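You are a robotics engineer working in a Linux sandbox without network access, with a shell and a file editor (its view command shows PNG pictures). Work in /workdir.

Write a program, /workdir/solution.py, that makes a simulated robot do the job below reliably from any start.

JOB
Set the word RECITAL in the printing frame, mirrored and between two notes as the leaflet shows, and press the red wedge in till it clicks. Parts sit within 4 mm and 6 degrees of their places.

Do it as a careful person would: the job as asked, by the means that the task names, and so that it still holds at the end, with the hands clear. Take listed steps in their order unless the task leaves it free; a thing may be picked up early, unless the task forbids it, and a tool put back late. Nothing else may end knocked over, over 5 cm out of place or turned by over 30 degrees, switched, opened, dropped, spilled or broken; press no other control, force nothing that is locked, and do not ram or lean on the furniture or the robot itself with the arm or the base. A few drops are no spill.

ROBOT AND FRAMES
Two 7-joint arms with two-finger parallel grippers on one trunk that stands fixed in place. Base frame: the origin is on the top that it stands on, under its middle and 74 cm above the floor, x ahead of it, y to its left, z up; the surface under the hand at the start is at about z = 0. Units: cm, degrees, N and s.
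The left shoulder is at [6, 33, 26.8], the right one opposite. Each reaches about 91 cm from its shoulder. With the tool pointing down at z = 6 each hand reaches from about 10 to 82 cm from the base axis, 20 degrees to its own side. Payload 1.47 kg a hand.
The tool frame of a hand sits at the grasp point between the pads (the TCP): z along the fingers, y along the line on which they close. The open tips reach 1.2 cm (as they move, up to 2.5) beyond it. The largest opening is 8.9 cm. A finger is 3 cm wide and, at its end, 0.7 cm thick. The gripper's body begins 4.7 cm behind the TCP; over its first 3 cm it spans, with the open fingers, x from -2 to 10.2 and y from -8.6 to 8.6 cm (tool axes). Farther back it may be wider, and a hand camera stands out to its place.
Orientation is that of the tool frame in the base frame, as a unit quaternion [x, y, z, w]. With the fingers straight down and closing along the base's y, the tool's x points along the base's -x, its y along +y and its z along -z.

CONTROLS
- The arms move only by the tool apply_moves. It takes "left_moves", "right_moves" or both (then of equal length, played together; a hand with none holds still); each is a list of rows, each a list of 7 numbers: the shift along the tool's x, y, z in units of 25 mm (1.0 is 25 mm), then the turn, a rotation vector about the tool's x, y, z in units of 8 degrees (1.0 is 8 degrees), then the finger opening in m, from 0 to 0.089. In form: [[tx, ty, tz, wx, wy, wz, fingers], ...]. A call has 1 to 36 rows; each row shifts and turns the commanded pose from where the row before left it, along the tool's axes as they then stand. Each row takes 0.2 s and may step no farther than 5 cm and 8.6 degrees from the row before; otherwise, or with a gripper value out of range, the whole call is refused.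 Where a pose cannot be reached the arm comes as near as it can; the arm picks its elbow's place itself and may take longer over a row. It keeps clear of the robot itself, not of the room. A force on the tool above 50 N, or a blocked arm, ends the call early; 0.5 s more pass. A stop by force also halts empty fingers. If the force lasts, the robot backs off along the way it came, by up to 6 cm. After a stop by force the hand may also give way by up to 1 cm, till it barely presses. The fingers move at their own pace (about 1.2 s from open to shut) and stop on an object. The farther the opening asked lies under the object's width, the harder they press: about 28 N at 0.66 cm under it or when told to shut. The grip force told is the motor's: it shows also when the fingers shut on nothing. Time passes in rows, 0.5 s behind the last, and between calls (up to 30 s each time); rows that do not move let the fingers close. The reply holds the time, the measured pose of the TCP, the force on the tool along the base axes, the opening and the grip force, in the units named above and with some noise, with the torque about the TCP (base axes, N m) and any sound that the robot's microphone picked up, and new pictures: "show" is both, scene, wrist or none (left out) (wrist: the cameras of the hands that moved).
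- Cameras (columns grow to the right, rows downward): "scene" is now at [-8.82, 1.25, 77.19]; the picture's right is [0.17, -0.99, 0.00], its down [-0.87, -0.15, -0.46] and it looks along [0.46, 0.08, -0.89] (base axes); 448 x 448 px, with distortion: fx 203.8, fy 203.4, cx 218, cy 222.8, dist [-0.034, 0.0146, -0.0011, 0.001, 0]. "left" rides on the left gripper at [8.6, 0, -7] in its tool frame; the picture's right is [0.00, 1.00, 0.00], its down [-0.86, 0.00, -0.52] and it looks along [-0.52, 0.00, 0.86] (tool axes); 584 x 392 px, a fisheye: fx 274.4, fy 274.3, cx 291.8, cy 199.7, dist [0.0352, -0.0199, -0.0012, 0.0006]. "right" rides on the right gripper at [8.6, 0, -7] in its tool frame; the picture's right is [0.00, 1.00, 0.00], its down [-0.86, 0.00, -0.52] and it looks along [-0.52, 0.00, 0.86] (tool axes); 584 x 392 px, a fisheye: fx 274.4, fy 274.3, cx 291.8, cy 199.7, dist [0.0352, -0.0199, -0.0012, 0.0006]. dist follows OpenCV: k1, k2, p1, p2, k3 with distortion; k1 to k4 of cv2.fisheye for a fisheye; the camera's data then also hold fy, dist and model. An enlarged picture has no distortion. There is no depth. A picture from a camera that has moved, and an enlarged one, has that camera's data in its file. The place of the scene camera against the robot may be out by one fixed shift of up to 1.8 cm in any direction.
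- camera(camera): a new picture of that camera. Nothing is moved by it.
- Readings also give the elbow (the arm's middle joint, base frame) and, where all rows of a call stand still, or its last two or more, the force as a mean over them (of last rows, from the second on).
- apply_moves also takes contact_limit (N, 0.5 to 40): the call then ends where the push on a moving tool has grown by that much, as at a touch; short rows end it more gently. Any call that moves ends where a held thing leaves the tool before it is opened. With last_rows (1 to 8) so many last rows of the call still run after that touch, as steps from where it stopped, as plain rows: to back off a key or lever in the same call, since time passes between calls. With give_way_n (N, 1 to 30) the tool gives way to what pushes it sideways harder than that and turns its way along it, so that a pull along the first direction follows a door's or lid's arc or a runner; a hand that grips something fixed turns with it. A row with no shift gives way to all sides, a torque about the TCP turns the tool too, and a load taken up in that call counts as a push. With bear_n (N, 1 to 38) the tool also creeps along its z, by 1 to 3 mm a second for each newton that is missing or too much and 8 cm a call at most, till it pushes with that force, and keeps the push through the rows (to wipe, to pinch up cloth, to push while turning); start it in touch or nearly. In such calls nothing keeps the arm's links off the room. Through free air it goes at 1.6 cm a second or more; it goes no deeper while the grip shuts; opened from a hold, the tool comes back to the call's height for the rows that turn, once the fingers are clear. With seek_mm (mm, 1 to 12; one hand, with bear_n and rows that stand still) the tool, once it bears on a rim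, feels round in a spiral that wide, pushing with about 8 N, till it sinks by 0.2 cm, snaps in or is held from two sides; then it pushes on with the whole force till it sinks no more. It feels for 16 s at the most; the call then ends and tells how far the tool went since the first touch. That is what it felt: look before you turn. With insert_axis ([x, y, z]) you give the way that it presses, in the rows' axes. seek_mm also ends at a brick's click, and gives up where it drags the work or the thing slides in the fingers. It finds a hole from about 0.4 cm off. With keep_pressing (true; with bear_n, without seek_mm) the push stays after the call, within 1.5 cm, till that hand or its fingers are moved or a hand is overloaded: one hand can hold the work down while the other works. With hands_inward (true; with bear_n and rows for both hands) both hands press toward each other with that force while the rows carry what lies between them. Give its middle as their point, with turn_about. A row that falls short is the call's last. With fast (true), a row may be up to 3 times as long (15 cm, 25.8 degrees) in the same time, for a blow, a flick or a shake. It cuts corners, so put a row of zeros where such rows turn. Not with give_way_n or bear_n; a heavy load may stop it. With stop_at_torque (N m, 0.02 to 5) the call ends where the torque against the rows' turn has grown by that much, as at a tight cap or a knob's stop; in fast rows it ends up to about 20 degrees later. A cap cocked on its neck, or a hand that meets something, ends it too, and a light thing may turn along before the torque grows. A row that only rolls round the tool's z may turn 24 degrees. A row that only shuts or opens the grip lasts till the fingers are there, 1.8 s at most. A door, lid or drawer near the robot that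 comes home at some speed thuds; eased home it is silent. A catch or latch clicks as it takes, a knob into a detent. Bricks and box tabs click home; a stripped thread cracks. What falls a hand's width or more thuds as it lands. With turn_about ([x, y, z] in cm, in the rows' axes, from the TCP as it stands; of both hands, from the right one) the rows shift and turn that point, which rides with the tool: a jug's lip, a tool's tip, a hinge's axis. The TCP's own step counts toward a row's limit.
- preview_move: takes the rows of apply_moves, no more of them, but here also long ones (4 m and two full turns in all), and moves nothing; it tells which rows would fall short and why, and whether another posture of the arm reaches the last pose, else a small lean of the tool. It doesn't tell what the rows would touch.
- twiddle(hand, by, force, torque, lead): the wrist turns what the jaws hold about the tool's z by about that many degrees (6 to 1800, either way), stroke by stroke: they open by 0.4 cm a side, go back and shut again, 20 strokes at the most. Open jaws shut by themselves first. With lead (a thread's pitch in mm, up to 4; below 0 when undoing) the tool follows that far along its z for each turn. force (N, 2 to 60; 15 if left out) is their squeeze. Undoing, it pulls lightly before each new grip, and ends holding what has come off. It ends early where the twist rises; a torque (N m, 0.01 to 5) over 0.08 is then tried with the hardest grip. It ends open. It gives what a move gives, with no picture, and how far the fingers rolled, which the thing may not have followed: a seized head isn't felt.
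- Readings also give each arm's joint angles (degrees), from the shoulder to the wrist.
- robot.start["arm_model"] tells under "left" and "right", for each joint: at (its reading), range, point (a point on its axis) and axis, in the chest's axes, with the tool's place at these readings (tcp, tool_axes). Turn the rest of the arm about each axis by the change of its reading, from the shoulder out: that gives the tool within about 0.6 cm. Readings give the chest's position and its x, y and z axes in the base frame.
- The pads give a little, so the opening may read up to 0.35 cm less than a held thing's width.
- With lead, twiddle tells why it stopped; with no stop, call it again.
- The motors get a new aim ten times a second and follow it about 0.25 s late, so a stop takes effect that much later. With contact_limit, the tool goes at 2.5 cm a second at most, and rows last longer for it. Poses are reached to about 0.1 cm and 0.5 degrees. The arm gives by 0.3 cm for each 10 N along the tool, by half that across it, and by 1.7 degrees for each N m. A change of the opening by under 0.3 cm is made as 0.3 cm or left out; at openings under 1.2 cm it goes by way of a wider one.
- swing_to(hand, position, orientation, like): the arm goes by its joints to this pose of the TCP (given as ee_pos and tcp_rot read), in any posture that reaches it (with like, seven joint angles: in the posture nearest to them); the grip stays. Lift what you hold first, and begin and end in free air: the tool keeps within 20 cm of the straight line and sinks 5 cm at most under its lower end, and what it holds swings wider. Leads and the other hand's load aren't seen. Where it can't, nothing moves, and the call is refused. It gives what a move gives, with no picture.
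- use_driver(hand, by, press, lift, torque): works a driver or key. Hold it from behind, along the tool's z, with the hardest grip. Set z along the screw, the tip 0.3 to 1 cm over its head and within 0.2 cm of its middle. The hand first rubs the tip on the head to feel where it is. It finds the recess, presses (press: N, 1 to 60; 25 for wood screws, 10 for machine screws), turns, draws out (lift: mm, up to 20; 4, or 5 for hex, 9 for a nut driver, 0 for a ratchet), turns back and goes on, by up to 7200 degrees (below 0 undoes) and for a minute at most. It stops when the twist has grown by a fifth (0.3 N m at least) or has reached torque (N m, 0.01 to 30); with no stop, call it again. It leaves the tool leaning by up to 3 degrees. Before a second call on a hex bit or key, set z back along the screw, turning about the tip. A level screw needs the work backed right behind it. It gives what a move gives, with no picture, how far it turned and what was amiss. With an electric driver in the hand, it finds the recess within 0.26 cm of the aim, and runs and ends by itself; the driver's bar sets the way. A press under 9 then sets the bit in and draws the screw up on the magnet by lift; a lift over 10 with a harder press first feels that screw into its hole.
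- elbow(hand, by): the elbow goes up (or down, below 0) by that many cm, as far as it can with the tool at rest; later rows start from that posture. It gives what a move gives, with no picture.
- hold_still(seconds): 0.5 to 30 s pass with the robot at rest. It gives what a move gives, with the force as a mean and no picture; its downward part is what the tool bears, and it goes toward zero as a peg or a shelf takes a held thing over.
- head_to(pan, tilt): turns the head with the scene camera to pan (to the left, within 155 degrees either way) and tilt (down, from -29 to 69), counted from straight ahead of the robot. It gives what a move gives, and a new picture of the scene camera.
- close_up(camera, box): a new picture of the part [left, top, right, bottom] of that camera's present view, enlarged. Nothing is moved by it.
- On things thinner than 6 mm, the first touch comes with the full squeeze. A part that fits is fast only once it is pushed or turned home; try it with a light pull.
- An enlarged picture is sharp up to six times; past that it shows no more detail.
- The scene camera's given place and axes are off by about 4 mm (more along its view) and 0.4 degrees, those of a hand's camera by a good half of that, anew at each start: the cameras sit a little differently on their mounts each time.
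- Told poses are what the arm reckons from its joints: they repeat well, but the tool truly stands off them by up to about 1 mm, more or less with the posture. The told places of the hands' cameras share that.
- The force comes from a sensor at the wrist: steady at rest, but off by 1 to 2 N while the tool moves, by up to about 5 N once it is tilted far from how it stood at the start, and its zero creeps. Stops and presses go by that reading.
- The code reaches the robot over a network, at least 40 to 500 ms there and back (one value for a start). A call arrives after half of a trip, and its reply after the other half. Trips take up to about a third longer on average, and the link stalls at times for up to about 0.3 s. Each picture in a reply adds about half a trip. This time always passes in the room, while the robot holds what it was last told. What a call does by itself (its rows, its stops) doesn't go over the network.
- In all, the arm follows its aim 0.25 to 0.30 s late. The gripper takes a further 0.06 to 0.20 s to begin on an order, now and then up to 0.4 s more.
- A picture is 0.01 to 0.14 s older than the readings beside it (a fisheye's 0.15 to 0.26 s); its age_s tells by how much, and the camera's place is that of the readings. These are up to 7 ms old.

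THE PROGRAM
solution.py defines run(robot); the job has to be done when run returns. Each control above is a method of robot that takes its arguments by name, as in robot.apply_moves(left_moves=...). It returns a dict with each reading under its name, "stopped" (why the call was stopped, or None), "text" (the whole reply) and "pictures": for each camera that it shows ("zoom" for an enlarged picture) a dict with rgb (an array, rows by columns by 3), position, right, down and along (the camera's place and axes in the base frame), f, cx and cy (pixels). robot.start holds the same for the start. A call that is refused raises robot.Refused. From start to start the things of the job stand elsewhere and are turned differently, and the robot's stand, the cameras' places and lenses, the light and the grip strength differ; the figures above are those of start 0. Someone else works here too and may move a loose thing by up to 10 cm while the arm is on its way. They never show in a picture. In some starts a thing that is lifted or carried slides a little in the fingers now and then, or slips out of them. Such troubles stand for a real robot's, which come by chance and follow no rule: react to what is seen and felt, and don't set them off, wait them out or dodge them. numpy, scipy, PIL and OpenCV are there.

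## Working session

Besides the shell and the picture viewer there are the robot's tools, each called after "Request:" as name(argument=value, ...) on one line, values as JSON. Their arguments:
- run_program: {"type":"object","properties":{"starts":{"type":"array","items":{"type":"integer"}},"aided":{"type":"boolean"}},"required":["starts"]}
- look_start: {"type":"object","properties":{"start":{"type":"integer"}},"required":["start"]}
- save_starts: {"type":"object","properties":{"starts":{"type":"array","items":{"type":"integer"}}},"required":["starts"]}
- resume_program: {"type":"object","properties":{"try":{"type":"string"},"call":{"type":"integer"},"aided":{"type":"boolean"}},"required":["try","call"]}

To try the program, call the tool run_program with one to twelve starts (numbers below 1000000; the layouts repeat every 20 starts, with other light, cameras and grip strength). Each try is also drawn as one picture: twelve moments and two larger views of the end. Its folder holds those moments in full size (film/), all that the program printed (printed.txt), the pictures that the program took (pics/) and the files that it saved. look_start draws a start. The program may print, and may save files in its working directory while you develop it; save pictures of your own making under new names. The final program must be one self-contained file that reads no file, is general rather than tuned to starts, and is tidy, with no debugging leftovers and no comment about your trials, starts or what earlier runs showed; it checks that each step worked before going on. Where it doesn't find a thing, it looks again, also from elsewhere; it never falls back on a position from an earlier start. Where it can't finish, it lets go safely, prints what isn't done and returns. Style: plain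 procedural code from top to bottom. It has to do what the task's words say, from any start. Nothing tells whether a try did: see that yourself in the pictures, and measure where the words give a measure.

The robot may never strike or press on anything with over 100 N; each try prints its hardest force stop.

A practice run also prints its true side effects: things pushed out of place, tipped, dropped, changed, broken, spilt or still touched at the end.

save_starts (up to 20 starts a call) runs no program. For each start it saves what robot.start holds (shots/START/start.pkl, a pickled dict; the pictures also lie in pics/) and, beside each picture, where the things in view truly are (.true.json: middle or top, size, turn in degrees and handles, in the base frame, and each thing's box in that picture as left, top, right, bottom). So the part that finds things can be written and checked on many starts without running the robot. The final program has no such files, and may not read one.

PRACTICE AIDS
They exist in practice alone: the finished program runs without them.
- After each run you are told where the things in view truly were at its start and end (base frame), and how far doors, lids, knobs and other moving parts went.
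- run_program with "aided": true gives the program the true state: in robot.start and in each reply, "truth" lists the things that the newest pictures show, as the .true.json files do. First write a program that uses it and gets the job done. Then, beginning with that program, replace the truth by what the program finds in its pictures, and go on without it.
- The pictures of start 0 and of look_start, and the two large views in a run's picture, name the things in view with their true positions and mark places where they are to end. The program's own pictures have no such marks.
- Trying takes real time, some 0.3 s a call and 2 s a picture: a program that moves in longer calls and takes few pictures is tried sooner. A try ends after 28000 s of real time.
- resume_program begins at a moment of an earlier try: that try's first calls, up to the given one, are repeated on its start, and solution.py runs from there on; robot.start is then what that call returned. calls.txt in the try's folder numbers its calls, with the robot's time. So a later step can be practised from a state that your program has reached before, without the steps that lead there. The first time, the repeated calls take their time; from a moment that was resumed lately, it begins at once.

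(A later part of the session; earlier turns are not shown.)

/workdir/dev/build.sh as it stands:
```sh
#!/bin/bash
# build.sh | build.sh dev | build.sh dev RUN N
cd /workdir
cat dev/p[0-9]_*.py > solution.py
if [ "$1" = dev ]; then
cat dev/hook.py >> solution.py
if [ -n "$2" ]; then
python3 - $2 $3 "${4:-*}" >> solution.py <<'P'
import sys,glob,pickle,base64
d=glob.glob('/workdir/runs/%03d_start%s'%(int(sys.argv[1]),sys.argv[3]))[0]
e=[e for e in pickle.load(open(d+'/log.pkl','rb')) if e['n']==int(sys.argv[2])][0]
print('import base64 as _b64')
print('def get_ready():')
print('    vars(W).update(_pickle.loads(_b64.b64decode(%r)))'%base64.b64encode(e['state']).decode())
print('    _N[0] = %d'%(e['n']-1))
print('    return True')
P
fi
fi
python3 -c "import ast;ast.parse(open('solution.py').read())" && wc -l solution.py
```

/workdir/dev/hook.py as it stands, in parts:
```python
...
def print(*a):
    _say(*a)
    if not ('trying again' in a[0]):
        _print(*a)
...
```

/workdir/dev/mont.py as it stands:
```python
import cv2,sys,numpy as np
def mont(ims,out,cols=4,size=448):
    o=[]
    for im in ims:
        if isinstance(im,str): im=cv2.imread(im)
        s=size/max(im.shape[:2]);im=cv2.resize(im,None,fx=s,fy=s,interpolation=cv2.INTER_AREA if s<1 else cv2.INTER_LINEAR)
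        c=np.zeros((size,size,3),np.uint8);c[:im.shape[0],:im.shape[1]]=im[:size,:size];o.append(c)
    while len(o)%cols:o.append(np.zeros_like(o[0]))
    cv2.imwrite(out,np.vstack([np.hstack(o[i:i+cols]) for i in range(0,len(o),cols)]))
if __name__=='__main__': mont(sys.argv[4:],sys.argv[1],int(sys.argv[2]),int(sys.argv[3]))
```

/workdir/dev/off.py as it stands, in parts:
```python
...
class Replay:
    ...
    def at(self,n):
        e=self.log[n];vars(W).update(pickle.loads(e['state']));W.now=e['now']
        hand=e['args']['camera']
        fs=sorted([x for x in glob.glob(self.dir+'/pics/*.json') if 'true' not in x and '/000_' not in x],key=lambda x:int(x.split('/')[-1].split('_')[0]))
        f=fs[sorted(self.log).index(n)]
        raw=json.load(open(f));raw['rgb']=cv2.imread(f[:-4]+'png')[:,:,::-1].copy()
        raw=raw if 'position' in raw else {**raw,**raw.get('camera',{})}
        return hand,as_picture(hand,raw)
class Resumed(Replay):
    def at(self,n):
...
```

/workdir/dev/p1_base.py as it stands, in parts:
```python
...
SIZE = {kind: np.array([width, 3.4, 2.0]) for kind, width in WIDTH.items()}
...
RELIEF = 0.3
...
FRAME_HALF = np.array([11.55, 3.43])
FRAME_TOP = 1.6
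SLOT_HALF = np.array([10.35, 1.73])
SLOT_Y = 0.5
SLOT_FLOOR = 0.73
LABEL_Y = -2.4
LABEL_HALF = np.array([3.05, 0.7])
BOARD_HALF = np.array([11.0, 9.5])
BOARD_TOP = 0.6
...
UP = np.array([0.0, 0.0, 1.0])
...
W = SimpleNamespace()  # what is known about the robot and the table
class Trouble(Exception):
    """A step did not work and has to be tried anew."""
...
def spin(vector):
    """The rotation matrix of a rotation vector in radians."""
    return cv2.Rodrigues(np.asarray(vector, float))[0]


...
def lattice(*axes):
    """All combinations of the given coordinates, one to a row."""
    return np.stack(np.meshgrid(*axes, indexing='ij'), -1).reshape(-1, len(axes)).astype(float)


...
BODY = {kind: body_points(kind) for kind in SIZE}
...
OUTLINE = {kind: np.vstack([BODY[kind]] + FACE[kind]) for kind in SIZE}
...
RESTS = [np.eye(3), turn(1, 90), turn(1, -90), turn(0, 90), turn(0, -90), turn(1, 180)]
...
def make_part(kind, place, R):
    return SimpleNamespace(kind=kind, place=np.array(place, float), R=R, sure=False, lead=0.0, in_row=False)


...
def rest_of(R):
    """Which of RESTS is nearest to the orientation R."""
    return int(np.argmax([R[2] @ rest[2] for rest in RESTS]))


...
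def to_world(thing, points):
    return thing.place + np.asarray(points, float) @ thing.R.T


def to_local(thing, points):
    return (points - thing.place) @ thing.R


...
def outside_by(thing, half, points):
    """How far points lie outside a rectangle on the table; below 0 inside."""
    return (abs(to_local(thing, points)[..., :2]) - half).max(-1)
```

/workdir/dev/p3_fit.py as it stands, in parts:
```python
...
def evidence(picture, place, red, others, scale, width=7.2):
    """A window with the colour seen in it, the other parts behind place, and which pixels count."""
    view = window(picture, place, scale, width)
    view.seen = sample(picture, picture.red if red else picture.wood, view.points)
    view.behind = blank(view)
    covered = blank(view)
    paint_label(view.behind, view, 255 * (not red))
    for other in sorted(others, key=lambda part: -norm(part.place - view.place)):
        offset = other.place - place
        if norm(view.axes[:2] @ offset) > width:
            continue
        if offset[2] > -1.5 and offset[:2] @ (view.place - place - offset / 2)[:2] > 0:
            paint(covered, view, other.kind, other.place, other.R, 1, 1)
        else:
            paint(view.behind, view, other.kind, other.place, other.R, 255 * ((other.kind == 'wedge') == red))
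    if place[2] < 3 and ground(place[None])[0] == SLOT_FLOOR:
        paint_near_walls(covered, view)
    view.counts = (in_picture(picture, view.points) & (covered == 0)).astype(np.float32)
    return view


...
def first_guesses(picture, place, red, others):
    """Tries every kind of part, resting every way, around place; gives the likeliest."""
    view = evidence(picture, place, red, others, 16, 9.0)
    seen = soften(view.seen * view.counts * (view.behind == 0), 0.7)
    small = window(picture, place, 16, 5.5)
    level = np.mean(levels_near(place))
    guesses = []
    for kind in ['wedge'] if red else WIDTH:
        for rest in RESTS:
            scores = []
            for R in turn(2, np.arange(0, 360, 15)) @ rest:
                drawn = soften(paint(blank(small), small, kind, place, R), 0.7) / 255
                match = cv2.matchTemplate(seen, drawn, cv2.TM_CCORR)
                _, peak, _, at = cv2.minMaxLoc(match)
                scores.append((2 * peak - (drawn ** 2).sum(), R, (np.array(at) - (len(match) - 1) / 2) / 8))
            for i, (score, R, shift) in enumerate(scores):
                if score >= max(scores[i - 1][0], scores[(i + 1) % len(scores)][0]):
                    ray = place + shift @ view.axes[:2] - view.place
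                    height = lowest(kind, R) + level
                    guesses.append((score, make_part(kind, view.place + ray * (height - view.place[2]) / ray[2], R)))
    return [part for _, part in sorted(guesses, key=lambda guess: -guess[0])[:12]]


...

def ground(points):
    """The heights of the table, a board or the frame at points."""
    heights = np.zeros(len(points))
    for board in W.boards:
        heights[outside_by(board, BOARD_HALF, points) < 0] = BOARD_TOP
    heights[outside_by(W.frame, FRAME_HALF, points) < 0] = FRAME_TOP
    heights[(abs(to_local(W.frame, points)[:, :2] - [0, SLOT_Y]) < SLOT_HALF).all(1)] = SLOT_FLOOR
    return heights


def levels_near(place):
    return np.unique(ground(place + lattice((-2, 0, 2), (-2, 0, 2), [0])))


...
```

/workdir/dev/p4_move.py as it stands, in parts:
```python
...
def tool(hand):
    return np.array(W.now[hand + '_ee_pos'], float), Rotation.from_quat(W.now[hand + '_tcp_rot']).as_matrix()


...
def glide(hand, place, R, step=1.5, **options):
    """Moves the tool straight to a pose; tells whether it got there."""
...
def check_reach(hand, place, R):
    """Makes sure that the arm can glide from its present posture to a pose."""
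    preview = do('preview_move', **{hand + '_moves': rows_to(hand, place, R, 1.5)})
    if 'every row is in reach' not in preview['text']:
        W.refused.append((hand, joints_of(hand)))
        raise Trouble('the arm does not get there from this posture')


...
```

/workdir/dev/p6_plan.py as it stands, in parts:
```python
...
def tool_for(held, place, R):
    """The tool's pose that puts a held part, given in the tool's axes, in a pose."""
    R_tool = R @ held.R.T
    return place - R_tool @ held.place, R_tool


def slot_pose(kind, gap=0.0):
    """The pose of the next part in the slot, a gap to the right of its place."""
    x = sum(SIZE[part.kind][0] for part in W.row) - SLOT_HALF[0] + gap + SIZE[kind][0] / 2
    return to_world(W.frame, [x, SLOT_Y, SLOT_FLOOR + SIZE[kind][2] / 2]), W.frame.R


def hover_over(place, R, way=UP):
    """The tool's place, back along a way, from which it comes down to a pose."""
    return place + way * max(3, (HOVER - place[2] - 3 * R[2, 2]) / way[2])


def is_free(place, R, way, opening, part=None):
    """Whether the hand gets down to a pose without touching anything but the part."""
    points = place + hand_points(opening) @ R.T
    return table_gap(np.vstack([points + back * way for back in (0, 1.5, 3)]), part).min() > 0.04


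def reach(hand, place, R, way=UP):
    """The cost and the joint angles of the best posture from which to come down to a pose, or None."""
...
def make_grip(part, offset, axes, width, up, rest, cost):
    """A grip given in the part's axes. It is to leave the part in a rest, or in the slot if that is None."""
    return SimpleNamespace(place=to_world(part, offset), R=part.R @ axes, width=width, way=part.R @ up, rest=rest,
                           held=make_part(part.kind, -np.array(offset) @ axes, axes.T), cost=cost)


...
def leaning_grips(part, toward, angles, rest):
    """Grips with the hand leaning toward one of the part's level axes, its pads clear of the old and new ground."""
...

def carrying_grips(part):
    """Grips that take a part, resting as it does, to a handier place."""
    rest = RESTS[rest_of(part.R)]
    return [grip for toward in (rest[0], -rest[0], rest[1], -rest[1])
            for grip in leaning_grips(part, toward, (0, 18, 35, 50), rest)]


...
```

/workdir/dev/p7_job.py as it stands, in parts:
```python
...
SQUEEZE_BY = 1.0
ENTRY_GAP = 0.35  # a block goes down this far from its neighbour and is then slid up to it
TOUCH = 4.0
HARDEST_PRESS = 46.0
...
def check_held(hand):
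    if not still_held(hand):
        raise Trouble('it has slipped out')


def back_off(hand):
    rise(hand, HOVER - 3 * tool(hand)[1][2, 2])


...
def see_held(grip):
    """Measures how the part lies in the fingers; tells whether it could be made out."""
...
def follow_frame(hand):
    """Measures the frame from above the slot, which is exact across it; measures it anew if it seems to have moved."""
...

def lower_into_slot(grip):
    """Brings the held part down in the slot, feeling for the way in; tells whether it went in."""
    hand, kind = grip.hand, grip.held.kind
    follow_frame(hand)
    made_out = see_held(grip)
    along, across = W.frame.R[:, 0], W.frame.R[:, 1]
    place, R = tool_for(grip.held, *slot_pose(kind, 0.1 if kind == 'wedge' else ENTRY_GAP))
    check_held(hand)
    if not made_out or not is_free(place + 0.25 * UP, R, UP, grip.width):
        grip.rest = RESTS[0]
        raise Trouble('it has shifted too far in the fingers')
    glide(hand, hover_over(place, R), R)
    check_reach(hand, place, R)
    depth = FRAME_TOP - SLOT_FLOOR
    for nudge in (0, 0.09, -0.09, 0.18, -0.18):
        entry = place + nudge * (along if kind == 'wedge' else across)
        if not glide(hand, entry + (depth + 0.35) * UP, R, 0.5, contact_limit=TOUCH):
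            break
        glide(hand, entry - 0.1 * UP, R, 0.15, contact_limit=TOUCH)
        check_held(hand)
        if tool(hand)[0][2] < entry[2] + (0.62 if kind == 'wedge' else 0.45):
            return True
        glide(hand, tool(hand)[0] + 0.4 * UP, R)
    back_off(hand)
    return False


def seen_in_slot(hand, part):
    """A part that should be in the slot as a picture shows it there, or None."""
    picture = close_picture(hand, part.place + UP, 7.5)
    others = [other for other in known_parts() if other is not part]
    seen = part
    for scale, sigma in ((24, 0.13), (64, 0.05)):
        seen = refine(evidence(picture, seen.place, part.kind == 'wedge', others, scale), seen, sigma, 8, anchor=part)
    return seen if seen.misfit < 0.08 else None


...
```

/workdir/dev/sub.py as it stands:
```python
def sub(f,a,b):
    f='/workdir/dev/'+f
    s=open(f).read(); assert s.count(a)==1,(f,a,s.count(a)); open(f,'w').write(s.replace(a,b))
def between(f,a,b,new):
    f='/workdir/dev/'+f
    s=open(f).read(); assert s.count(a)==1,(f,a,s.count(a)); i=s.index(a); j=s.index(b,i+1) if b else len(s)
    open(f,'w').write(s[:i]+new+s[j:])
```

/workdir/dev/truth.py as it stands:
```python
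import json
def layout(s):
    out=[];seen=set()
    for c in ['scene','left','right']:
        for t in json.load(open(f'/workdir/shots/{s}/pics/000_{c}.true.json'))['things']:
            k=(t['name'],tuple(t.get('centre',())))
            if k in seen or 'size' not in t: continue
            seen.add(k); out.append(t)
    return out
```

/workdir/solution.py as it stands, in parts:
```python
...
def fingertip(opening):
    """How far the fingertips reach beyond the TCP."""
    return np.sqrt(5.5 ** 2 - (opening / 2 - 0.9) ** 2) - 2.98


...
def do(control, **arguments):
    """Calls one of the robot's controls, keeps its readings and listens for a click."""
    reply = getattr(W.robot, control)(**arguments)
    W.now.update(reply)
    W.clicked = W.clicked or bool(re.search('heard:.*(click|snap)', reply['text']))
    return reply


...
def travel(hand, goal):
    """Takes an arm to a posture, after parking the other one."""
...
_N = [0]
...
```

```bash
cd /workdir && awk -F'[][ ]' '$2>=370' runs/018_start18/diag.txt | sed -E 's/array//g; s/ +/ /g; s/stopped apply_moves in row//; s/was asked; the//; s/misfit -1.000 lead 0.00//'| grep -v "plan " | cut -c1-200 | head -90
```

```text
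[374 534] examine l [30. 11.73 1.7 ] d10 -> wedge [29.99 11.59 1.7 ] yaw 90.1 rest 0 lean 0.0 misfit 0.004 lead 0.14 TRUE [30.0, 11.6, 1.7] yaw -90.0 tilt 0
[382 546] frame (([23.15, 0.3 ]), '128.01') TRUE [23.1, 0.3, 0.8] yaw 128.0 tilt 0
[383 546] held True [-0.09 0.02 3.17] [ 0. -0.07 0. ] planned [ 0. -0. 3.18] width 3.20 wedge [16.95 7.42 8.03] yaw 128.0 rest 0 lean 0.2  TRUE [17.1, 7.3, 8.1] yaw 128.0 tilt 1
[387 550]  9 (left hand):  c [16.99, 7.34, 5.62] [-1.1, 1.1, 0.9]
[387 553] lowered True [0.14 0.04 0.02] z 5.62 [-1.1, 1.1, 0.9]
[390 555] in slot None None
[397 564] in slot None None
[400 569] in slot None None
[400 569] setting the wedge: it does not sit right; trying again
[404 572] examine r [ 6.8 19.93 1.8 ] d27 -> wedge [ 7.38 20.56 0.8 ] yaw -142.9 rest 1 lean 0.0 misfit 0.006 lead 0.05 TRUE [7.2, 20.4, 0.8] yaw -144.0 tilt 90
[410 583] examine r [ 7.38 20.56 0.8 ] d12 -> wedge [ 7.15 20.44 0.8 ] yaw -143.5 rest 1 lean 0.0 misfit 0.001 lead 0.13 TRUE [7.2, 20.4, 0.8] yaw -144.0 tilt 90
[413 588] REFUSED swing_to it found no way there; nothing moved [ 58.19 18.28 39.04 122.94 -53.58 41.69 -81. ]
[416 591] REFUSED swing_to it found no way there; nothing moved [ 58.19 18.28 39.04 122.94 -53.58 41.69 -81. ]
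[419 596] REFUSED swing_to it found no way there; nothing moved [ 58.19 18.28 39.04 122.94 -53.58 41.69 -81. ]
[419 596] setting the wedge: the arm found no way; trying again
[428 606] examine l [ 9.8 51.53 1.8 ] d41 -> None
[429 606] examine l [ 6.6 20.33 1.8 ] d26 -> wedge [ 7.28 20.57 0.8 ] yaw -143.3 rest 2 lean 0.0 misfit 0.003 lead 0.08 TRUE [7.2, 20.4, 0.8] yaw -144.0 tilt 90
[432 612] examine l [ 7.28 20.57 0.8 ] d12 -> wedge [ 7.27 20.42 0.8 ] yaw -143.4 rest 1 lean 0.0 misfit 0.001 lead 0.04 TRUE [7.2, 20.4, 0.8] yaw -144.0 tilt 90
[437 620] REFUSED swing_to it found no way there; nothing moved [ 42.57 19.2 56.74 123.16 -37.87 46.33 -93. ]
[440 624] REFUSED swing_to it found no way there; nothing moved [ 42.57 19.2 56.74 123.16 -37.87 46.33 -93. ]
[443 627] REFUSED swing_to it found no way there; nothing moved [ 42.57 19.2 56.74 123.16 -37.87 46.33 -93. ]
[447 634] examine r [ 7.27 20.42 0.8 ] d12 -> wedge [ 7.13 20.45 0.8 ] yaw -143.5 rest 2 lean 0.0 misfit 0.001 lead 0.13 TRUE [7.2, 20.4, 0.8] yaw -144.0 tilt 90
[455 645] examine l [ 7.13 20.45 0.8 ] d10 -> wedge [ 7.17 20.47 0.8 ] yaw -143.2 rest 1 lean 0.0 misfit 0.001 lead 0.19 TRUE [7.2, 20.4, 0.8] yaw -144.0 tilt 90
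[472 672] examine l [30. 11.73 0.8 ] d10 -> wedge [29.87 11.87 0.8 ] yaw -120.1 rest 1 lean 0.0 misfit 0.001 lead 0.25 TRUE [29.9, 11.7, 0.8] yaw -120.0 tilt 90
[484 692]  10 (left hand):  [30.06, 9.35, 2.89] [-1.0, 0.5, 0.5]
[490 702] examine l [30. 11.73 1.7 ] d9 -> wedge [30.15 11.57 1.7 ] yaw 89.9 rest 0 lean 0.0 misfit 0.004 lead 0.14 TRUE [30.2, 11.6, 1.7] yaw 90.0 tilt 0
[498 714] frame (([23.23, 0.21]), '128.02') TRUE [23.2, 0.2, 0.8] yaw 128.0 tilt 0
[499 714] held True [-0.02 0.02 3.32] [-0. -0.18 0. ] planned [ 0. -0. 3.18] width 3.20 wedge [17.04 7.33 7.89] yaw 128.2 rest 0 lean 0.2  TRUE [17.1, 7.3, 7.9] yaw -52.0 tilt 0
[502 715]  9 (left hand):  c [16.98, 7.35, 7.99] [-0.4, 0.8, 0.2]
[503 719] lowered False [0.15 0.07 5.46] z 11.21 [-0.7, 0.6, -0.3]
[504 719] frame (([23.15, 0.24]), '127.99') TRUE [23.2, 0.2, 0.8] yaw 128.0 tilt 0
[505 719] held True [-0.06 0.01 3.37] [ 0. 0.25 -0. ] planned [ 0. -0. 3.18] width 3.20 wedge [16.87 7.44 7.84] yaw 128.2 rest 0 lean 0.2  TRUE [17.0, 7.3, 7.9] yaw -52.0 tilt 0
[508 720]  9 (left hand):  c [17.08, 7.3, 7.99] [-0.6, 0.7, 0.6]
[509 724] lowered False [ 0.06 -0.04 5.47] z 11.27 [-0.7, 0.6, 0.0]
[509 724] setting the wedge: it does not enter the slot; trying again
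[518 737] examine l [30. 11.73 1.7 ] d10 -> wedge [30.03 11.7 1.7 ] yaw 149.8 rest 0 lean 0.0 misfit 0.003 lead 0.14 TRUE [30.1, 11.6, 1.7] yaw -30.0 tilt 0
[526 748] frame (([23.14, 0.28]), '128.02') TRUE [23.2, 0.2, 0.8] yaw 128.0 tilt 0
[527 748] held True [-0.06 0.02 3.28] [-0. -0.76 0. ] planned [ 0. -0. 3.18] width 3.20 wedge [16.98 7.37 7.94] yaw 127.9 rest 0 lean 0.8  TRUE [17.1, 7.3, 8.0] yaw -52.0 tilt 0
[530 749]  9 (left hand):  c [17.06, 7.49, 7.95] [-0.5, 0.8, 0.7]
[531 752] lowered False [ 0.15 -0.01 5.52] z 11.23 [-0.3, 0.5, 0.0]
[532 752] frame (([23.16, 0.28]), '127.97') TRUE [23.2, 0.2, 0.8] yaw 128.0 tilt 0
[533 752] held True [-0.1 0.01 3.31] [-0. -0.31 0. ] planned [ 0. -0. 3.18] width 3.20 wedge [16.9 7.47 7.92] yaw 127.8 rest 0 lean 0.1  TRUE [17.0, 7.3, 8.0] yaw -52.0 tilt 0
[536 753]  9 (left hand):  c [17.06, 7.36, 7.95] [-0.7, 0.4, 1.0]
[537 757] lowered False [ 0.14 -0.05 5.49] z 11.23 [-0.4, 0.4, -0.1]
[537 757] setting the wedge: it does not enter the slot; trying again
[546 768] examine l [30. 11.73 1.7 ] d9 -> wedge [30.06 11.67 1.7 ] yaw 150.2 rest 0 lean 0.0 misfit 0.004 lead 0.13 TRUE [30.1, 11.6, 1.7] yaw -30.0 tilt 0
[554 779] frame (([23.25, 0.14]), '127.96') TRUE [23.2, 0.2, 0.8] yaw 128.0 tilt 0
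[555 779] held True [0.01 0.02 3.36] [-0. -0.78 -0. ] planned [ 0. -0. 3.18] width 3.20 wedge [17.02 7.28 7.81] yaw 128.2 rest 0 lean 0.9  TRUE [17.1, 7.2, 7.8] yaw -52.0 tilt 0
[558 780]  9 (left hand):  c [16.94, 7.4, 8.05] [-0.4, 0.4, 0.7]
[559 784] lowered False [ 0.12 -0. 5.44] z 11.23 [-0.5, 0.5, -0.5]
[560 784] frame (([23.1 , 0.34]), '127.98') TRUE [23.2, 0.2, 0.8] yaw 128.0 tilt 0
[561 784] held True [-0.03 0.02 3.41] [-0. -0.71 0. ] planned [ 0. -0. 3.18] width 3.20 wedge [16.96 7.42 7.82] yaw 128.2 rest 0 lean 0.5  TRUE [17.1, 7.3, 7.9] yaw -52.0 tilt 1
[564 785]  9 (left hand):  c [16.98, 7.49, 7.78] [-0.3, 0.7, 0.6]
[565 788] lowered False [0.13 0.01 5.38] z 11.22 [-0.5, 0.7, -0.5]
[565 788] setting the wedge: it does not enter the slot; trying again
[576 802] examine l [30. 11.73 1.7 ] d10 -> wedge [30.13 11.69 1.7 ] yaw 150.0 rest 0 lean 0.0 misfit 0.005 lead 0.12 TRUE [30.2, 11.7, 1.7] yaw -30.0 tilt 0
[584 812] frame (([23.16, 0.28]), '128.05') TRUE [23.2, 0.2, 0.8] yaw 128.0 tilt 0
[585 812] held True [-0.07 0.01 3.25] [ 0. -0.67 0. ] planned [ 0. -0. 3.18] width 3.20 wedge [16.97 7.33 7.93] yaw 128.2 rest 0 lean 0.9  TRUE [17.1, 7.2, 8.0] yaw -52.0 tilt 1
[588 813]  9 (left hand):  c [16.93, 7.35, 7.65] [-0.5, 1.0, 1.1]
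[589 817] lowered False [0.19 0.03 5.49] z 11.17 [-0.7, 0.6, -0.5]
[590 817] frame (([23.19, 0.3 ]), '128.05') TRUE [23.2, 0.2, 0.8] yaw 128.0 tilt 0
[591 817] held True [-0.1 0.01 3.29] [ 0. -0.36 0. ] planned [ 0. -0. 3.18] width 3.20 wedge [16.88 7.46 7.88] yaw 128.2 rest 0 lean 0.5  TRUE [17.0, 7.3, 8.0] yaw -52.0 tilt 1
[594 818]  9 (left hand):  c [17.08, 7.36, 7.66] [-1.1, 0.5, 0.8]
[595 822] lowered False [ 0.16 -0.09 5.47] z 11.19 [-0.7, 0.7, -0.2]
[595 822] setting the wedge: it does not enter the slot; trying again
[606 836] examine l [30. 11.73 1.7 ] d10 -> wedge [30.12 11.76 1.7 ] yaw 150.7 rest 0 lean 0.0 misfit 0.004 lead 0.13 TRUE [30.2, 11.7, 1.7] yaw -30.0 tilt 0
[614 848] frame (([23.18, 0.29]), '128.04') TRUE [23.2, 0.2, 0.8] yaw 128.0 tilt 0
[615 848] held True [-0.04 0.02 3.27] [-0. -0.29 0. ] planned [ 0. -0. 3.18] width 3.20 wedge [17.01 7.38 7.94] yaw 128.0 rest 0 lean 0.4  TRUE [17.1, 7.3, 8.0] yaw -53.0 tilt 0
[619 851]  9 (left hand):  c [16.98, 7.41, 5.77] [-1.6, 1.6, 1.1]
[619 854] lowered True [0.13 0.02 0.07] z 5.77 [-1.6, 1.6, 1.1]
[622 856] in slot (([ 0.19, -0.01, 0.12]), ([-1.25, 1.96, -0.23])) wedge [16.93 7.47 2.55] yaw 127.8 rest 0 lean 2.3 misfit 0.043 lead 0.00 TRUE [16.9, 7.4, 2.5] yaw -52.0 tilt 0
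[625 858] frame (([23.18, 0.26]), '128.02') TRUE [23.2, 0.2, 0.8] yaw 128.0 tilt 0
[626 858] press [17.03, 7.38, 11.19] [-0.5, 0.7, -0.1]
[628 860] press [17.01, 7.35, 8.13] [-1.0, 0.7, -0.1]
[630 863]  13 (left hand):  [17.03, 7.37, 6.64] [-0.6, 0.9, 0.3]
[630 863] press [17.03, 7.37, 6.64] [-0.6, 0.9, 0.3]
[631 866] press [17.04, 7.34, 6.64] [-0.8, 1.3, 2.6]
[632 867] press [17.07, 7.28, 6.65] [-1.2, 2.7, 5.6]
[633 868] press [17.04, 7.28, 6.64] [-1.0, 3.2, 9.6]
[634 870] press [17.09, 7.27, 6.64] [-2.4, 4.2, 12.8]
[635 871] press [17.06, 7.28, 6.63] [-1.8, 3.7, 14.5]
[636 872] press [17.05, 7.27, 6.63] [-1.9, 4.3, 17.1]
[637 873] press [17.06, 7.29, 6.62] [-2.1, 4.0, 19.0]
[638 874] press [17.07, 7.28, 6.62] [-2.9, 4.5, 21.6]
[639 876] press [17.06, 7.37, 6.52] [-3.5, 5.3, 24.5]
[639 876] text: heard: snap
[640 877] press [16.92, 7.68, 10.23] [-0.9, 0.5, -0.1]
[644 883] in slot (([ 0.02, -0.05, -0.02]), ([ 0.72, -0.83, -0.26])) note [28.68 -7.49 1.86] yaw 127.8 rest 0 lean 1.1 misfit 0.001 lead 0.00 TRUE [28.6, -7.6, 1.9] yaw 128.0 tilt 0
[645 883] in slot (([ 0.01, -0.01, -0.02]), ([ 0.52, -0.79, -0.01])) L [27.51 -6.06 1.86] yaw 128.0 rest 0 lean 0.9 misfit 0.001 lead 0.00 TRUE [27.5, -6.2, 1.9] yaw 128.0 tilt 0
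[646 883] in slot (([ 0.01, -0.03, 0.01]), ([ 0.68, 0.29, -0.2 ])) A [26.05 -4.16 1.89] yaw 127.8 rest 0 lean 0.7 misfit 0.001 lead 0.00 TRUE [26.0, -4.2, 1.9] yaw 128.0 tilt 0
```

```bash
cd /workdir && cat > dev/ins.py <<'E'
import sys,re,glob,os
# per run: for each insertion, how many calls it took, and the across offset at the end
for d in sys.argv[1:]:
    f=d+'/diag.txt' if os.path.exists(d+'/diag.txt') else d+'/printed.txt'
    out=[];n0=None
    for l in open(f):
        m=re.match(r'\[(\d+) \d+\] held True.*width [\d.]+ (\w+)',l)
        if m: n0=int(m[1]);k=m[2]
        m=re.match(r'\[(\d+) \d+\] lowered (\w+) \[ *(\S+) +(\S+) +(\S+) *\]',l)
        if m and n0:
            t=(int(m[1])-n0-1)//3
            out.append('%s:%s'%(k[0],'%d(%+.2f)'%(t,float(m[4])) if m[2]=='True' else 'X'))
    print(d[5:],' '.join(out))
E
python3 dev/ins.py runs/013_* runs/014_* runs/017_* runs/018_*; grep -E "^(38[3-9]|39[0-1]) " runs/018_start18/calls.txt; python3 - <<'E'
exec(open('/workdir/dev/off.py').read())
R=Replay(18,18)
print([n for n in R.log if 380<n<405])
ims=[cv2.resize(R.at(n)[1].rgb[:,:,::-1],(400,400)) for n in (383,390,397,400,499,615)]
cv2.imwrite('/workdir/v/a.png',np.vstack([np.hstack(ims[:3]),np.hstack(ims[3:])]))
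E
```

```text
013_start1 n:1(+0.04) L:1(-0.03) A:1(+0.03) T:1(-0.02) I:1(+0.00) C:1(-0.01) E:3(-0.05) R:3(-0.09) n:1(+0.02) w:1(-0.08)
013_start2 n:1(+0.02) L:1(+0.05) A:1(-0.01) T:1(-0.00) I:1(+0.01) C:1(-0.02) E:1(-0.02) R:1(+0.07) n:1(+0.08) w:1(+0.00)
013_start3 n:1(+0.02) L:1(+0.04) A:3(-0.10) T:1(+0.04) I:2(+0.04) C:1(-0.06)
013_start6 n:1(+0.04) L:1(-0.04) A:1(+0.01)
014_start15 n:1(-0.00) L:1(+0.04) A:1(-0.01) T:1(+0.03) I:1(-0.03) C:3(+0.02) E:1(+0.01) R:1(-0.01) n:3(-0.07) w:1(-0.00)
014_start3 n:1(+0.03) L:1(-0.00) A:3(-0.06) T:1(+0.01) I:1(+0.04) C:1(-0.03)
014_start4 n:1(-0.01) L:1(+0.01) A:1(+0.05) T:1(-0.02) I:3(-0.07) C:1(+0.05) E:1(+0.01) R:1(+0.00) n:1(+0.01) w:1(-0.00)
014_start5 n:1(-0.04) L:1(-0.00) A:1(-0.01) T:1(-0.04) I:1(-0.05) C:2(+0.07) E:2(+0.09) R:1(-0.02) n:2(+0.05) w:1(+0.00)
014_start6 n:1(-0.01) L:1(-0.06) A:1(+0.02) T:1(-0.00) I:1(-0.01) C:1(+0.01)
014_start7 n:2(+0.08) L:1(+0.02) A:1(-0.07) T:1(+0.02) I:1(+0.04) C:1(-0.01) E:1(+0.02) R:2(+0.07) n:1(+0.05) w:1(+0.02)
014_start8 n:1(+0.01) L:1(+0.06) A:1(-0.01) T:1(+0.00) I:3(-0.03) C:1(+0.03) E:1(+0.03) R:1(+0.04) n:1(+0.01) w:1(+0.05)
014_start9 n:3(-0.04) L:1(-0.00) A:1(+0.04) T:1(-0.00) I:1(+0.09) C:1(+0.03) E:1(-0.02) R:1(+0.01) n:3(-0.05) w:X w:1(+0.02)
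017_start10 n:1(+0.02) L:1(+0.01) A:1(-0.01) T:1(-0.05) I:1(+0.06) C:1(-0.02) E:2(+0.03) R:1(-0.02) n:1(-0.01) w:1(+0.02)
017_start19 n:1(+0.06) L:1(+0.06) A:1(-0.04) T:1(+0.08) I:1(+0.02) C:2(+0.06) E:1(-0.00) R:1(+0.01) n:1(-0.02) w:1(-0.06)
017_start3 n:1(+0.04) L:1(+0.04) A:3(-0.03) T:1(-0.03) I:1(+0.02) C:1(-0.04) E:1(-0.00) R:1(+0.00) n:1(+0.03) w:1(+0.00)
017_start6 n:1(-0.01) L:X L:1(-0.02) A:X A:1(+0.02) T:2(+0.10) I:X I:1(+0.03) C:X C:1(-0.01) E:1(+0.01) R:1(-0.03) n:1(+0.01) w:1(+0.08)
018_start11 n:1(+0.00) L:1(-0.01) A:1(-0.03) T:1(+0.02) I:1(-0.03) C:2(+0.07) E:1(-0.02) R:1(-0.02) n:1(-0.04) w:1(-0.01)
018_start12 n:1(+0.04) L:2(+0.07) A:1(+0.04) T:1(-0.02) I:1(+0.04) C:1(+0.01) E:1(+0.05) R:1(-0.05) n:1(+0.05) w:1(+0.02)
018_start13 n:1(-0.07) L:5(-0.12) A:3(-0.10) T:1(+0.07) I:1(-0.07) C:1(-0.01) E:2(-0.03) R:1(-0.03) n:1(-0.02) w:1(-0.00)
018_start14 n:1(-0.00) L:3(-0.06) A:3(-0.03) T:X T:2(+0.09) I:1(+0.03) C:1(+0.02) E:1(+0.04) R:3(-0.04) n:2(+0.08) w:1(+0.03)
018_start16 n:1(+0.07) L:1(+0.01) A:1(+0.08) T:1(+0.02) I:1(+0.04) C:1(-0.04) E:3(-0.08) R:1(-0.02) n:1(-0.02) w:1(-0.02)
018_start17 n:1(-0.03) L:3(-0.08) A:1(-0.03) T:2(+0.03) I:3(-0.08) C:3(-0.06) E:1(+0.03) R:2(+0.04) n:1(-0.01) w:1(+0.03)
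018_start18 n:1(-0.00) L:2(+0.06) A:1(-0.02) T:2(+0.03) I:1(+0.02) C:2(+0.03) E:1(-0.02) R:1(+0.00) n:1(-0.02) w:1(+0.04) w:X w:X w:X w:X w:X w:X w:X w:X w:1(+0.02)
018_start28 n:1(+0.03) L:1(+0.01) A:5(-0.10) T:1(-0.00) I:1(+0.01) C:3(-0.09) E:3(-0.05) R:1(+0.05) n:1(-0.00) w:1(-0.04)
383 546.5 s close_up
384 547.5 s apply_moves
385 547.7 s preview_move
386 550.1 s apply_moves
387 552.8 s apply_moves
388 554.0 s apply_moves
389 555.4 s apply_moves
390 555.5 s close_up
391 557.0 s swing_to
[382, 383, 390, 397, 400, 403, 404]
```

View /workdir/v/a.png

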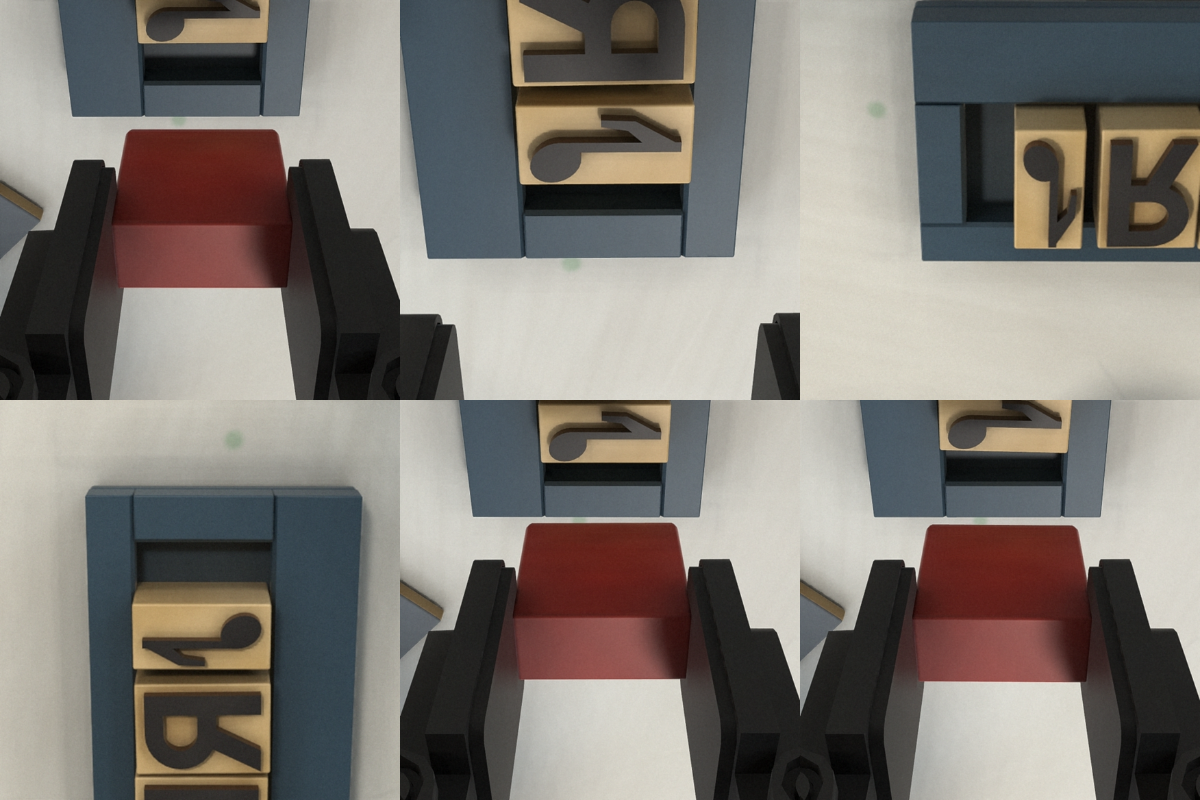

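```bash
cd /workdir && python3 - <<'E'
import sys; sys.path.insert(0,'dev')
from sub import *
sub('p7_job.py',"""ENTRY_GAP = 0.35  # a block goes down this far from its neighbour and is then slid up to it
""","""ENTRY_GAP = 0.9  # a block goes down this far from its neighbour and is then slid up to it
NUDGES = (0, 0.05, 0.1, 0.15, 0, -0.05, -0.1, -0.15, -0.22, 0.22)  # across the slot, to feel for the way in
""")
between('p7_job.py',"def lower_into_slot","def seen_in_slot",'''def lower_into_slot(grip):
    """Brings the held part down in the slot, feeling for the way in; tells whether it went in.

    The wedge comes down aslant, which closes up the row, and stops just above its catch.
    """
    hand, kind = grip.hand, grip.held.kind
    follow_frame(hand)
    made_out = see_held(grip)
    gap, slant, lowest_stop, highest_stop = (0.1, 0.45, 0.3, 0.62) if kind == 'wedge' else (ENTRY_GAP, 0, -0.1, 0.45)
    place, R = tool_for(grip.held, *slot_pose(kind, gap))
    check_held(hand)
    if not made_out or not is_free(place + 0.25 * UP, R, UP, grip.width):
        grip.rest = RESTS[0]
        raise Trouble('it has shifted too far in the fingers')
    over_rim = place + W.frame.R @ [slant, 0, FRAME_TOP - SLOT_FLOOR + 0.35]
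    glide(hand, hover_over(over_rim, R), R)
    check_reach(hand, place, R)
    for nudge in np.outer(NUDGES, W.frame.R[:, 1]):
        if not glide(hand, over_rim + nudge, R, 0.5, contact_limit=TOUCH):
            break
        glide(hand, place + nudge + lowest_stop * UP, R, 0.15, contact_limit=TOUCH)
        check_held(hand)
        if tool(hand)[0][2] < place[2] + highest_stop:
            return True
        glide(hand, tool(hand)[0] + 0.4 * UP, R)
    back_off(hand)
    return False


''')
E
cat dev/mc.py; grep -h -A3 -E "slipped out|left the tool" runs/01[3-8]_*/diag.txt runs/01[34]_*/printed.txt | grep -E "examine|stopped swing" | sed -E 's/array//g; s/ +/ /g' | cut -c1-170 | head -50
```

```text
import sys
src=open('/workdir/dev/t2.py').read().split("if __name__")[0];exec(src)
rng=np.random.default_rng(int(sys.argv[1]))
def solid(p): return to_world(p,lattice(*[np.linspace(-1,1,5)]*3)*SIZE[p.kind]/2)
def rested(k,xy,R):
    p=make_part(k,[*xy,0],R);g=ground(solid(p));p.place[2]=min(g.max(),0.6)+lowest(k,R);return p
def scenario():
    s=rng.integers(20);world(s);n=rng.integers(10)
    for k in STEPS[:n]:
        c=[p for p in W.loose if p.kind==k]
        if c: forget(c[0])
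        p=make_part(k,*slot_pose(k));p.in_row=True;W.row.append(p)
    k=STEPS[n];c=[p for p in W.loose if p.kind==k]
    if not c: return scenario()
    forget(c[0]);t=rng.uniform();a=c[0].place*(1-t)+t*slot_pose(k)[0]
    R=turn(2,rng.uniform(0,360))@RESTS[rng.integers(6)]
    d=turn(2,rng.uniform(0,360))[:2,0];L=rng.uniform(0,15);part=None
    for x in np.arange(0,L+12,0.1):
        p=rested(k,a[:2]+d*x,R);pts=solid(p)
        free=table_gap(pts+0.05*UP).min()>-0.2 and outside_by(W.frame,FRAME_HALF,pts).min()>0 or (leaflet_gap(pts).min()>0 and table_gap(pts+0.05*UP).min()==(leaflet_gap(pts+0.05*UP)-0.7).min())
        free=free and (cdist(pts,TRUNK_BALLS[:,:3])-TRUNK_BALLS[:,3]).min()>0
        if free: part=p
        if part and (not free or x>L): break
    return (s,part) if part else scenario()
if __name__=='__main__':
  bad=0;N=int(sys.argv[2])
  for i in range(N):
    s,part=scenario();t0=time.time()
    plan=make_plan(part)
    if not plan:
        bad+=1;pts=solid(part)
        dr=plan_drag(part) if 'plan_drag' in globals() else None
        print('layout',s,part.kind,part.place,'rest',rest_of(part.R),'frame %.1f leaflet %.1f parts %.1f'%(outside_by(W.frame,FRAME_HALF,pts).min(),leaflet_gap(pts).min(),min([norm(p.place-part.place) for p in W.loose]+[99])),'%.1fs'%(time.time()-t0),dr and (dr.hand,dr.shift),flush=True)
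  print(bad,'of',N)
[137 198] examine l [48. 23.41 1.8 ] d26 -> A [48.69 23.66 1.15] yaw -86.1 rest 0 lean 0.0 misfit 0.001 lead 1.99 TRUE [48.6, 23.6, 1.2] yaw -86.0 tilt 0
[140 204] examine l [48.69 23.66 1. ] d10 -> A [48.6 23.66 1.15] yaw -86.0 rest 0 lean 0.0 misfit 0.002 lead 2.38 TRUE [48.6, 23.6, 1.2] yaw -86.0 tilt 0
[282 424] examine l [40.2 23.87 1.8 ] d27 -> E [40.47 24.05 1.75] yaw -113.3 rest 0 lean 0.0 misfit 0.008 lead 0.79 TRUE [40.3, 24.0, 1.8] yaw -114.0 tilt 0
[289 436] examine r [40.47 24.05 1.6 ] d10 -> E [40.35 23.91 1.75] yaw -113.8 rest 0 lean 0.0 misfit 0.002 lead 0.88 TRUE [40.3, 24.0, 1.8] yaw -114.0 tilt 0
[305 449] stopped swing_to (left hand): the held thing left the tool; the commanded pose is now the measured [30.57, -19.89, 11.67] [2.2, 2.0, 0.7]
[311 457] examine l [ 28.8 -23.58 1.8 ] d26 -> note [ 29. -23.41 1.75] yaw -97.5 rest 0 lean 0.0 misfit 0.001 lead 0.68 TRUE [28.9, -23.5, 1.8] yaw -97.0 tilt 0
[315 462] examine l [ 29. -23.41 1.6 ] d10 -> note [ 28.9 -23.34 1.75] yaw -97.4 rest 0 lean 0.0 misfit 0.001 lead 0.89 TRUE [28.9, -23.5, 1.8] yaw -97.0 tilt 0
[69 96] examine r [ 31.4 -28.6 1.8] d26 -> note [ 31.53 -28.44 1.45] yaw -132.0 rest 1 lean 0.0 misfit 0.006 lead 0.15 TRUE [31.5, -28.6, 1.5] yaw -97.0 tilt 90
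[70 96] examine r [ 44.6 -60.2 1.8] d43 -> None
[129 187] stopped swing_to (right hand): the held thing left the tool; the commanded pose is now the measured [19.78, 11.38, 12.38] [0.9, 0.6, 0.6]
[134 193] examine r [13.8 15.74 1.8 ] d25 -> T [14.27 16.07 1.15] yaw 99.8 rest 0 lean 0.0 misfit 0.005 lead 1.15 TRUE [14.3, 16.0, 1.2] yaw 99.0 tilt 0
[138 202] examine r [14.27 16.07 1. ] d10 -> T [14.18 16.02 1.15] yaw 99.6 rest 0 lean 0.0 misfit 0.002 lead 1.49 TRUE [14.3, 16.0, 1.2] yaw 99.0 tilt 0
[238 393] examine r [ 37.6 -17.51 1.8 ] d26 -> I [ 38.03 -17.43 1.2 ] yaw -64.7 rest 1 lean 0.0 misfit 0.001 lead 0.35 TRUE [38.0, -17.5, 1.2] yaw -66.0 tilt 90
[239 393] examine r [ 55. -10.31 1.8 ] d37 -> None
[240 393] examine r [ 55. -12.11 1.8 ] d36 -> None
[102 151] stopped swing_to (right hand): the held thing left the tool; the commanded pose is now the measured [23.45, 6.75, 12.83] [-0.3, 0.3, 0.5]
[107 159] examine r [25.4 9.52 1.8 ] d27 -> A [25.02 9.68 2.03] yaw 82.2 rest 4 lean 15.7 misfit 0.002 lead 1.07 TRUE [24.9, 9.6, 2.0] yaw 82.0 tilt 90
[108 159] examine r [ 60.6 -56.48 1.8 ] d83 -> None
[270 407] stopped swing_to (right hand): the held thing left the tool; the commanded pose is now the measured [34.79, -17.58, 11.06] [0.0, 0.0, 0.9]
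[277 418] examine l [ 49.4 -19.68 1.8 ] d35 -> E [ 49.74 -19.64 1.1 ] yaw -164.1 rest 1 lean 0.0 misfit 0.004 lead 0.52 TRUE [49.8, -19.7, 1.1] yaw 17.0 tilt 90
[84 136] stopped swing_to (right hand): the held thing left the tool; the commanded pose is now the measured [26.39, 25.49, 11.34] [-0.4, -0.2, -0.2]
[93 151] examine l [18.2 28.6 1.8] d27 -> L [18.56 28.73 1. ] yaw -19.5 rest 1 lean 0.0 misfit 0.003 lead 0.03 TRUE [18.6, 28.6, 1.0] yaw 5.0 tilt 90
[102 168] examine r [18.41 28.78 1. ] d12 -> L [18.45 28.55 1. ] yaw -19.4 rest 1 lean 0.0 misfit 0.001 lead 0.26 TRUE [18.6, 28.6, 1.0] yaw 5.0 tilt 90
[138 232] stopped swing_to (right hand): the held thing left the tool; the commanded pose is now the measured [31.96, 21.64, 11.07] [-0.2, 0.7, -0.2]
[146 246] examine l [34.2 24.6 1.8] d28 -> L [34.81 24.84 1.15] yaw -122.2 rest 0 lean 0.0 misfit 0.003 lead 1.05 TRUE [34.8, 24.7, 1.2] yaw -122.0 tilt 0
[152 258] examine r [34.81 24.84 1. ] d10 -> L [34.73 24.71 1.15] yaw -121.9 rest 0 lean 0.0 misfit 0.001 lead 0.84 TRUE [34.8, 24.7, 1.2] yaw -122.0 tilt 0
[191 321] stopped swing_to (left hand): the held thing left the tool; the commanded pose is now the measured [25.48, 21.53, 12.98] [0.0, 0.1, 0.1]
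[197 333] examine l [34.4 24.8 1.8] d32 -> A [34.5 24.98 1.4 ] yaw -146.2 rest 1 lean 0.0 misfit 0.002 lead 1.29 TRUE [34.5, 24.9, 1.4] yaw 28.0 tilt 90
[205 350] examine r [34.62 25.06 1.4 ] d9 -> A [34.31 24.88 1.4 ] yaw -146.1 rest 1 lean 0.0 misfit 0.003 lead 1.93 TRUE [34.5, 24.9, 1.4] yaw 28.0 tilt 90
[357 599] stopped swing_to (left hand): the held thing left the tool; the commanded pose is now the measured [36.17, 4.27, 13.96] [-0.3, 0.1, -0.4]
[362 606] examine l [32. 8.8 1.8] d26 -> E [32.16 8.9 1.1 ] yaw -159.6 rest 2 lean 0.0 misfit 0.002 lead 0.25 TRUE [32.2, 8.8, 1.1] yaw -161.0 tilt 90
[368 618] examine r [32.3 8.95 1.1 ] d10 -> E [32.07 8.73 1.1 ] yaw -159.6 rest 2 lean 0.0 misfit 0.001 lead 0.15 TRUE [32.2, 8.8, 1.1] yaw -161.0 tilt 90
[387 651] examine l [34. -9.4 1.8] d27 -> E [33.96 -9.23 1.7 ] yaw 175.2 rest 2 lean 0.0 misfit 0.004 lead 0.32 TRUE [34.0, -9.4, 1.7] yaw -163.0 tilt 90
[390 656] examine l [34.11 -9.25 1.7 ] d9 -> E [34. -9.25 1.7 ] yaw 174.9 rest 2 lean 0.0 misfit 0.002 lead 0.88 TRUE [34.0, -9.4, 1.7] yaw -163.0 tilt 90
[417 709] stopped swing_to (right hand): the held thing left the tool; the commanded pose is now the measured [27.12, 15.32, 11.2] [-0.2, -0.2, -0.7]
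[423 717] examine r [39.6 14. 1.8] d33 -> E [40.27 14.15 1.15] yaw -43.4 rest 5 lean 0.0 misfit 0.004 lead 0.03 TRUE [40.1, 14.2, 1.2] yaw 138.0 tilt 180
[426 722] examine r [40.27 14.15 1.3 ] d12 -> E [40.1 14.15 1.15] yaw -42.6 rest 5 lean 0.0 misfit 0.003 lead 0.01 TRUE [40.1, 14.2, 1.2] yaw 138.0 tilt 180
[432 733] examine l [40.1 14.15 1.3 ] d13 -> E [40.09 14.23 1.15] yaw -42.6 rest 5 lean 0.0 misfit 0.005 lead 0.01 TRUE [40.1, 14.2, 1.2] yaw 138.0 tilt 180
```

```bash
cd /workdir && python3 - <<'E'
import sys; sys.path.insert(0,'dev')
from sub import *
sub('p1_base.py',"""SLOT_FLOOR = 0.73
""","""SLOT_FLOOR = 0.73
ROW_TOP = SLOT_FLOOR + 2.0 + RELIEF
""")
sub('p3_fit.py',"""    if place[2] < 3 and ground(place[None])[0] == SLOT_FLOOR:
""","""    if place[2] < 3 and over_slot(place):
""")
between('p3_fit.py',"def ground(points)","def levels_near",'''def over_slot(points):
    return (abs(to_local(W.frame, points)[..., :2] - [0, SLOT_Y]) < SLOT_HALF).all(-1)


def ground(points):
    """The heights of the table, a board, the frame or the row at points."""
    heights = np.zeros(len(points))
    for board in W.boards:
        heights[outside_by(board, BOARD_HALF, points) < 0] = BOARD_TOP
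    heights[outside_by(W.frame, FRAME_HALF, points) < 0] = FRAME_TOP
    heights[over_slot(points)] = SLOT_FLOOR
    for part in W.row:
        heights[outside_by(part, SIZE[part.kind][:2] / 2, points) < 0] = ROW_TOP
    return heights


''')
sub('p3_fit.py',"""    level = np.mean(levels_near(place))
""","""    level = ROW_TOP if place[2] > ROW_TOP + 0.5 else np.minimum(levels_near(place), FRAME_TOP).mean()
""")
sub('p6_plan.py',"""def carrying_grips(part):
    \"\"\"Grips that take a part, resting as it does, to a handier place.\"\"\"
    rest = RESTS[rest_of(part.R)]
    return [grip for toward in (rest[0], -rest[0], rest[1], -rest[1])
            for grip in leaning_grips(part, toward, (0, 18, 35, 50), rest)]
""","""def pinching_grips(part, toward, rest):
    \"\"\"Shallow grips on the top of a part, for one that lies between other things.\"\"\"
    up, closing, points = rest[2], np.cross(rest[2], toward), OUTLINE[part.kind]
    width, middle = np.ptp(points @ closing), ((points @ closing).max() + (points @ closing).min()) / 2
    for depth, aside in lattice((0.8, 0.5, 0.27), (0, 1, -1)):
        offset = middle * closing + aside * toward + ((BODY[part.kind] @ up).max() - depth + fingertip(width)) * up
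        yield make_grip(part, offset, np.column_stack([-toward, closing, -up]), width, up, rest, 5 / depth + abs(aside))


def carrying_grips(part):
    \"\"\"Grips that take a part, resting as it does, to a handier place.\"\"\"
    rest = RESTS[rest_of(part.R)]
    return [grip for toward in (rest[0], -rest[0], rest[1], -rest[1])
            for grip in (*leaning_grips(part, toward, (0, 18, 35, 50), rest), *pinching_grips(part, toward, rest))]
""")
E
cat > dev/stress.py <<'E'

# ---- stress: lets parts fall over the frame
_set = set_in_slot
_dropped = {}
def set_in_slot(grip):
    rng = np.random.default_rng(_N[0])
    key = len(W.row)
    if key >= 2 and _dropped.get(key, 0) < 1:
        _dropped[key] = _dropped.get(key, 0) + 1
        hand = grip.hand
        found = reach(hand, *tool_for(grip.held, *slot_pose(grip.held.kind)))
        travel(hand, found[1])
        place, R = tool(hand)
        x = to_local(W.frame, place)[0]
        target = to_world(W.frame, [np.clip(x + rng.uniform(-6, 6), -9, 9), rng.uniform(-1.5, 2), place[2]])
        glide(hand, target, R @ spin(np.radians(rng.uniform(-1, 1, 3) * [15, 25, 35])))
        W.opening[hand] = 6.0
        v = rng.uniform(-0.15, 0.15, 2).tolist()
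        do('apply_moves', **{hand + '_moves': [[*v, 0, 0, 0, 0, 0.06]] * 5})
        W.grip = None
        W.last_seen = tool(hand)[0]
        raise Trouble('FORCED DROP')
    return _set(grip)
E
python3 -c "
exec(open('/workdir/dev/off.py').read())
p=make_part('I',[0,0,0],RESTS[1])
for g in pinching_grips(p,RESTS[1][0],RESTS[1]): print(g.place,g.R.ravel(),np.linalg.det(g.R),g.width,g.cost)
" | head -4; dev/build.sh dev; cat dev/stress.py >> solution.py
```

```text
[0.   0.   2.26] [-1.  0.  0.  0.  1.  0.  0.  0. -1.] 1.0 3.4 6.25
[1.   0.   2.26] [-1.  0.  0.  0.  1.  0.  0.  0. -1.] 1.0 3.4 7.25
[-1.    0.    2.26] [-1.  0.  0.  0.  1.  0.  0.  0. -1.] 1.0 3.4 7.25
[0.   0.   2.56] [-1.  0.  0.  0.  1.  0.  0.  0. -1.] 1.0 3.4 10.0
1706 solution.py
```

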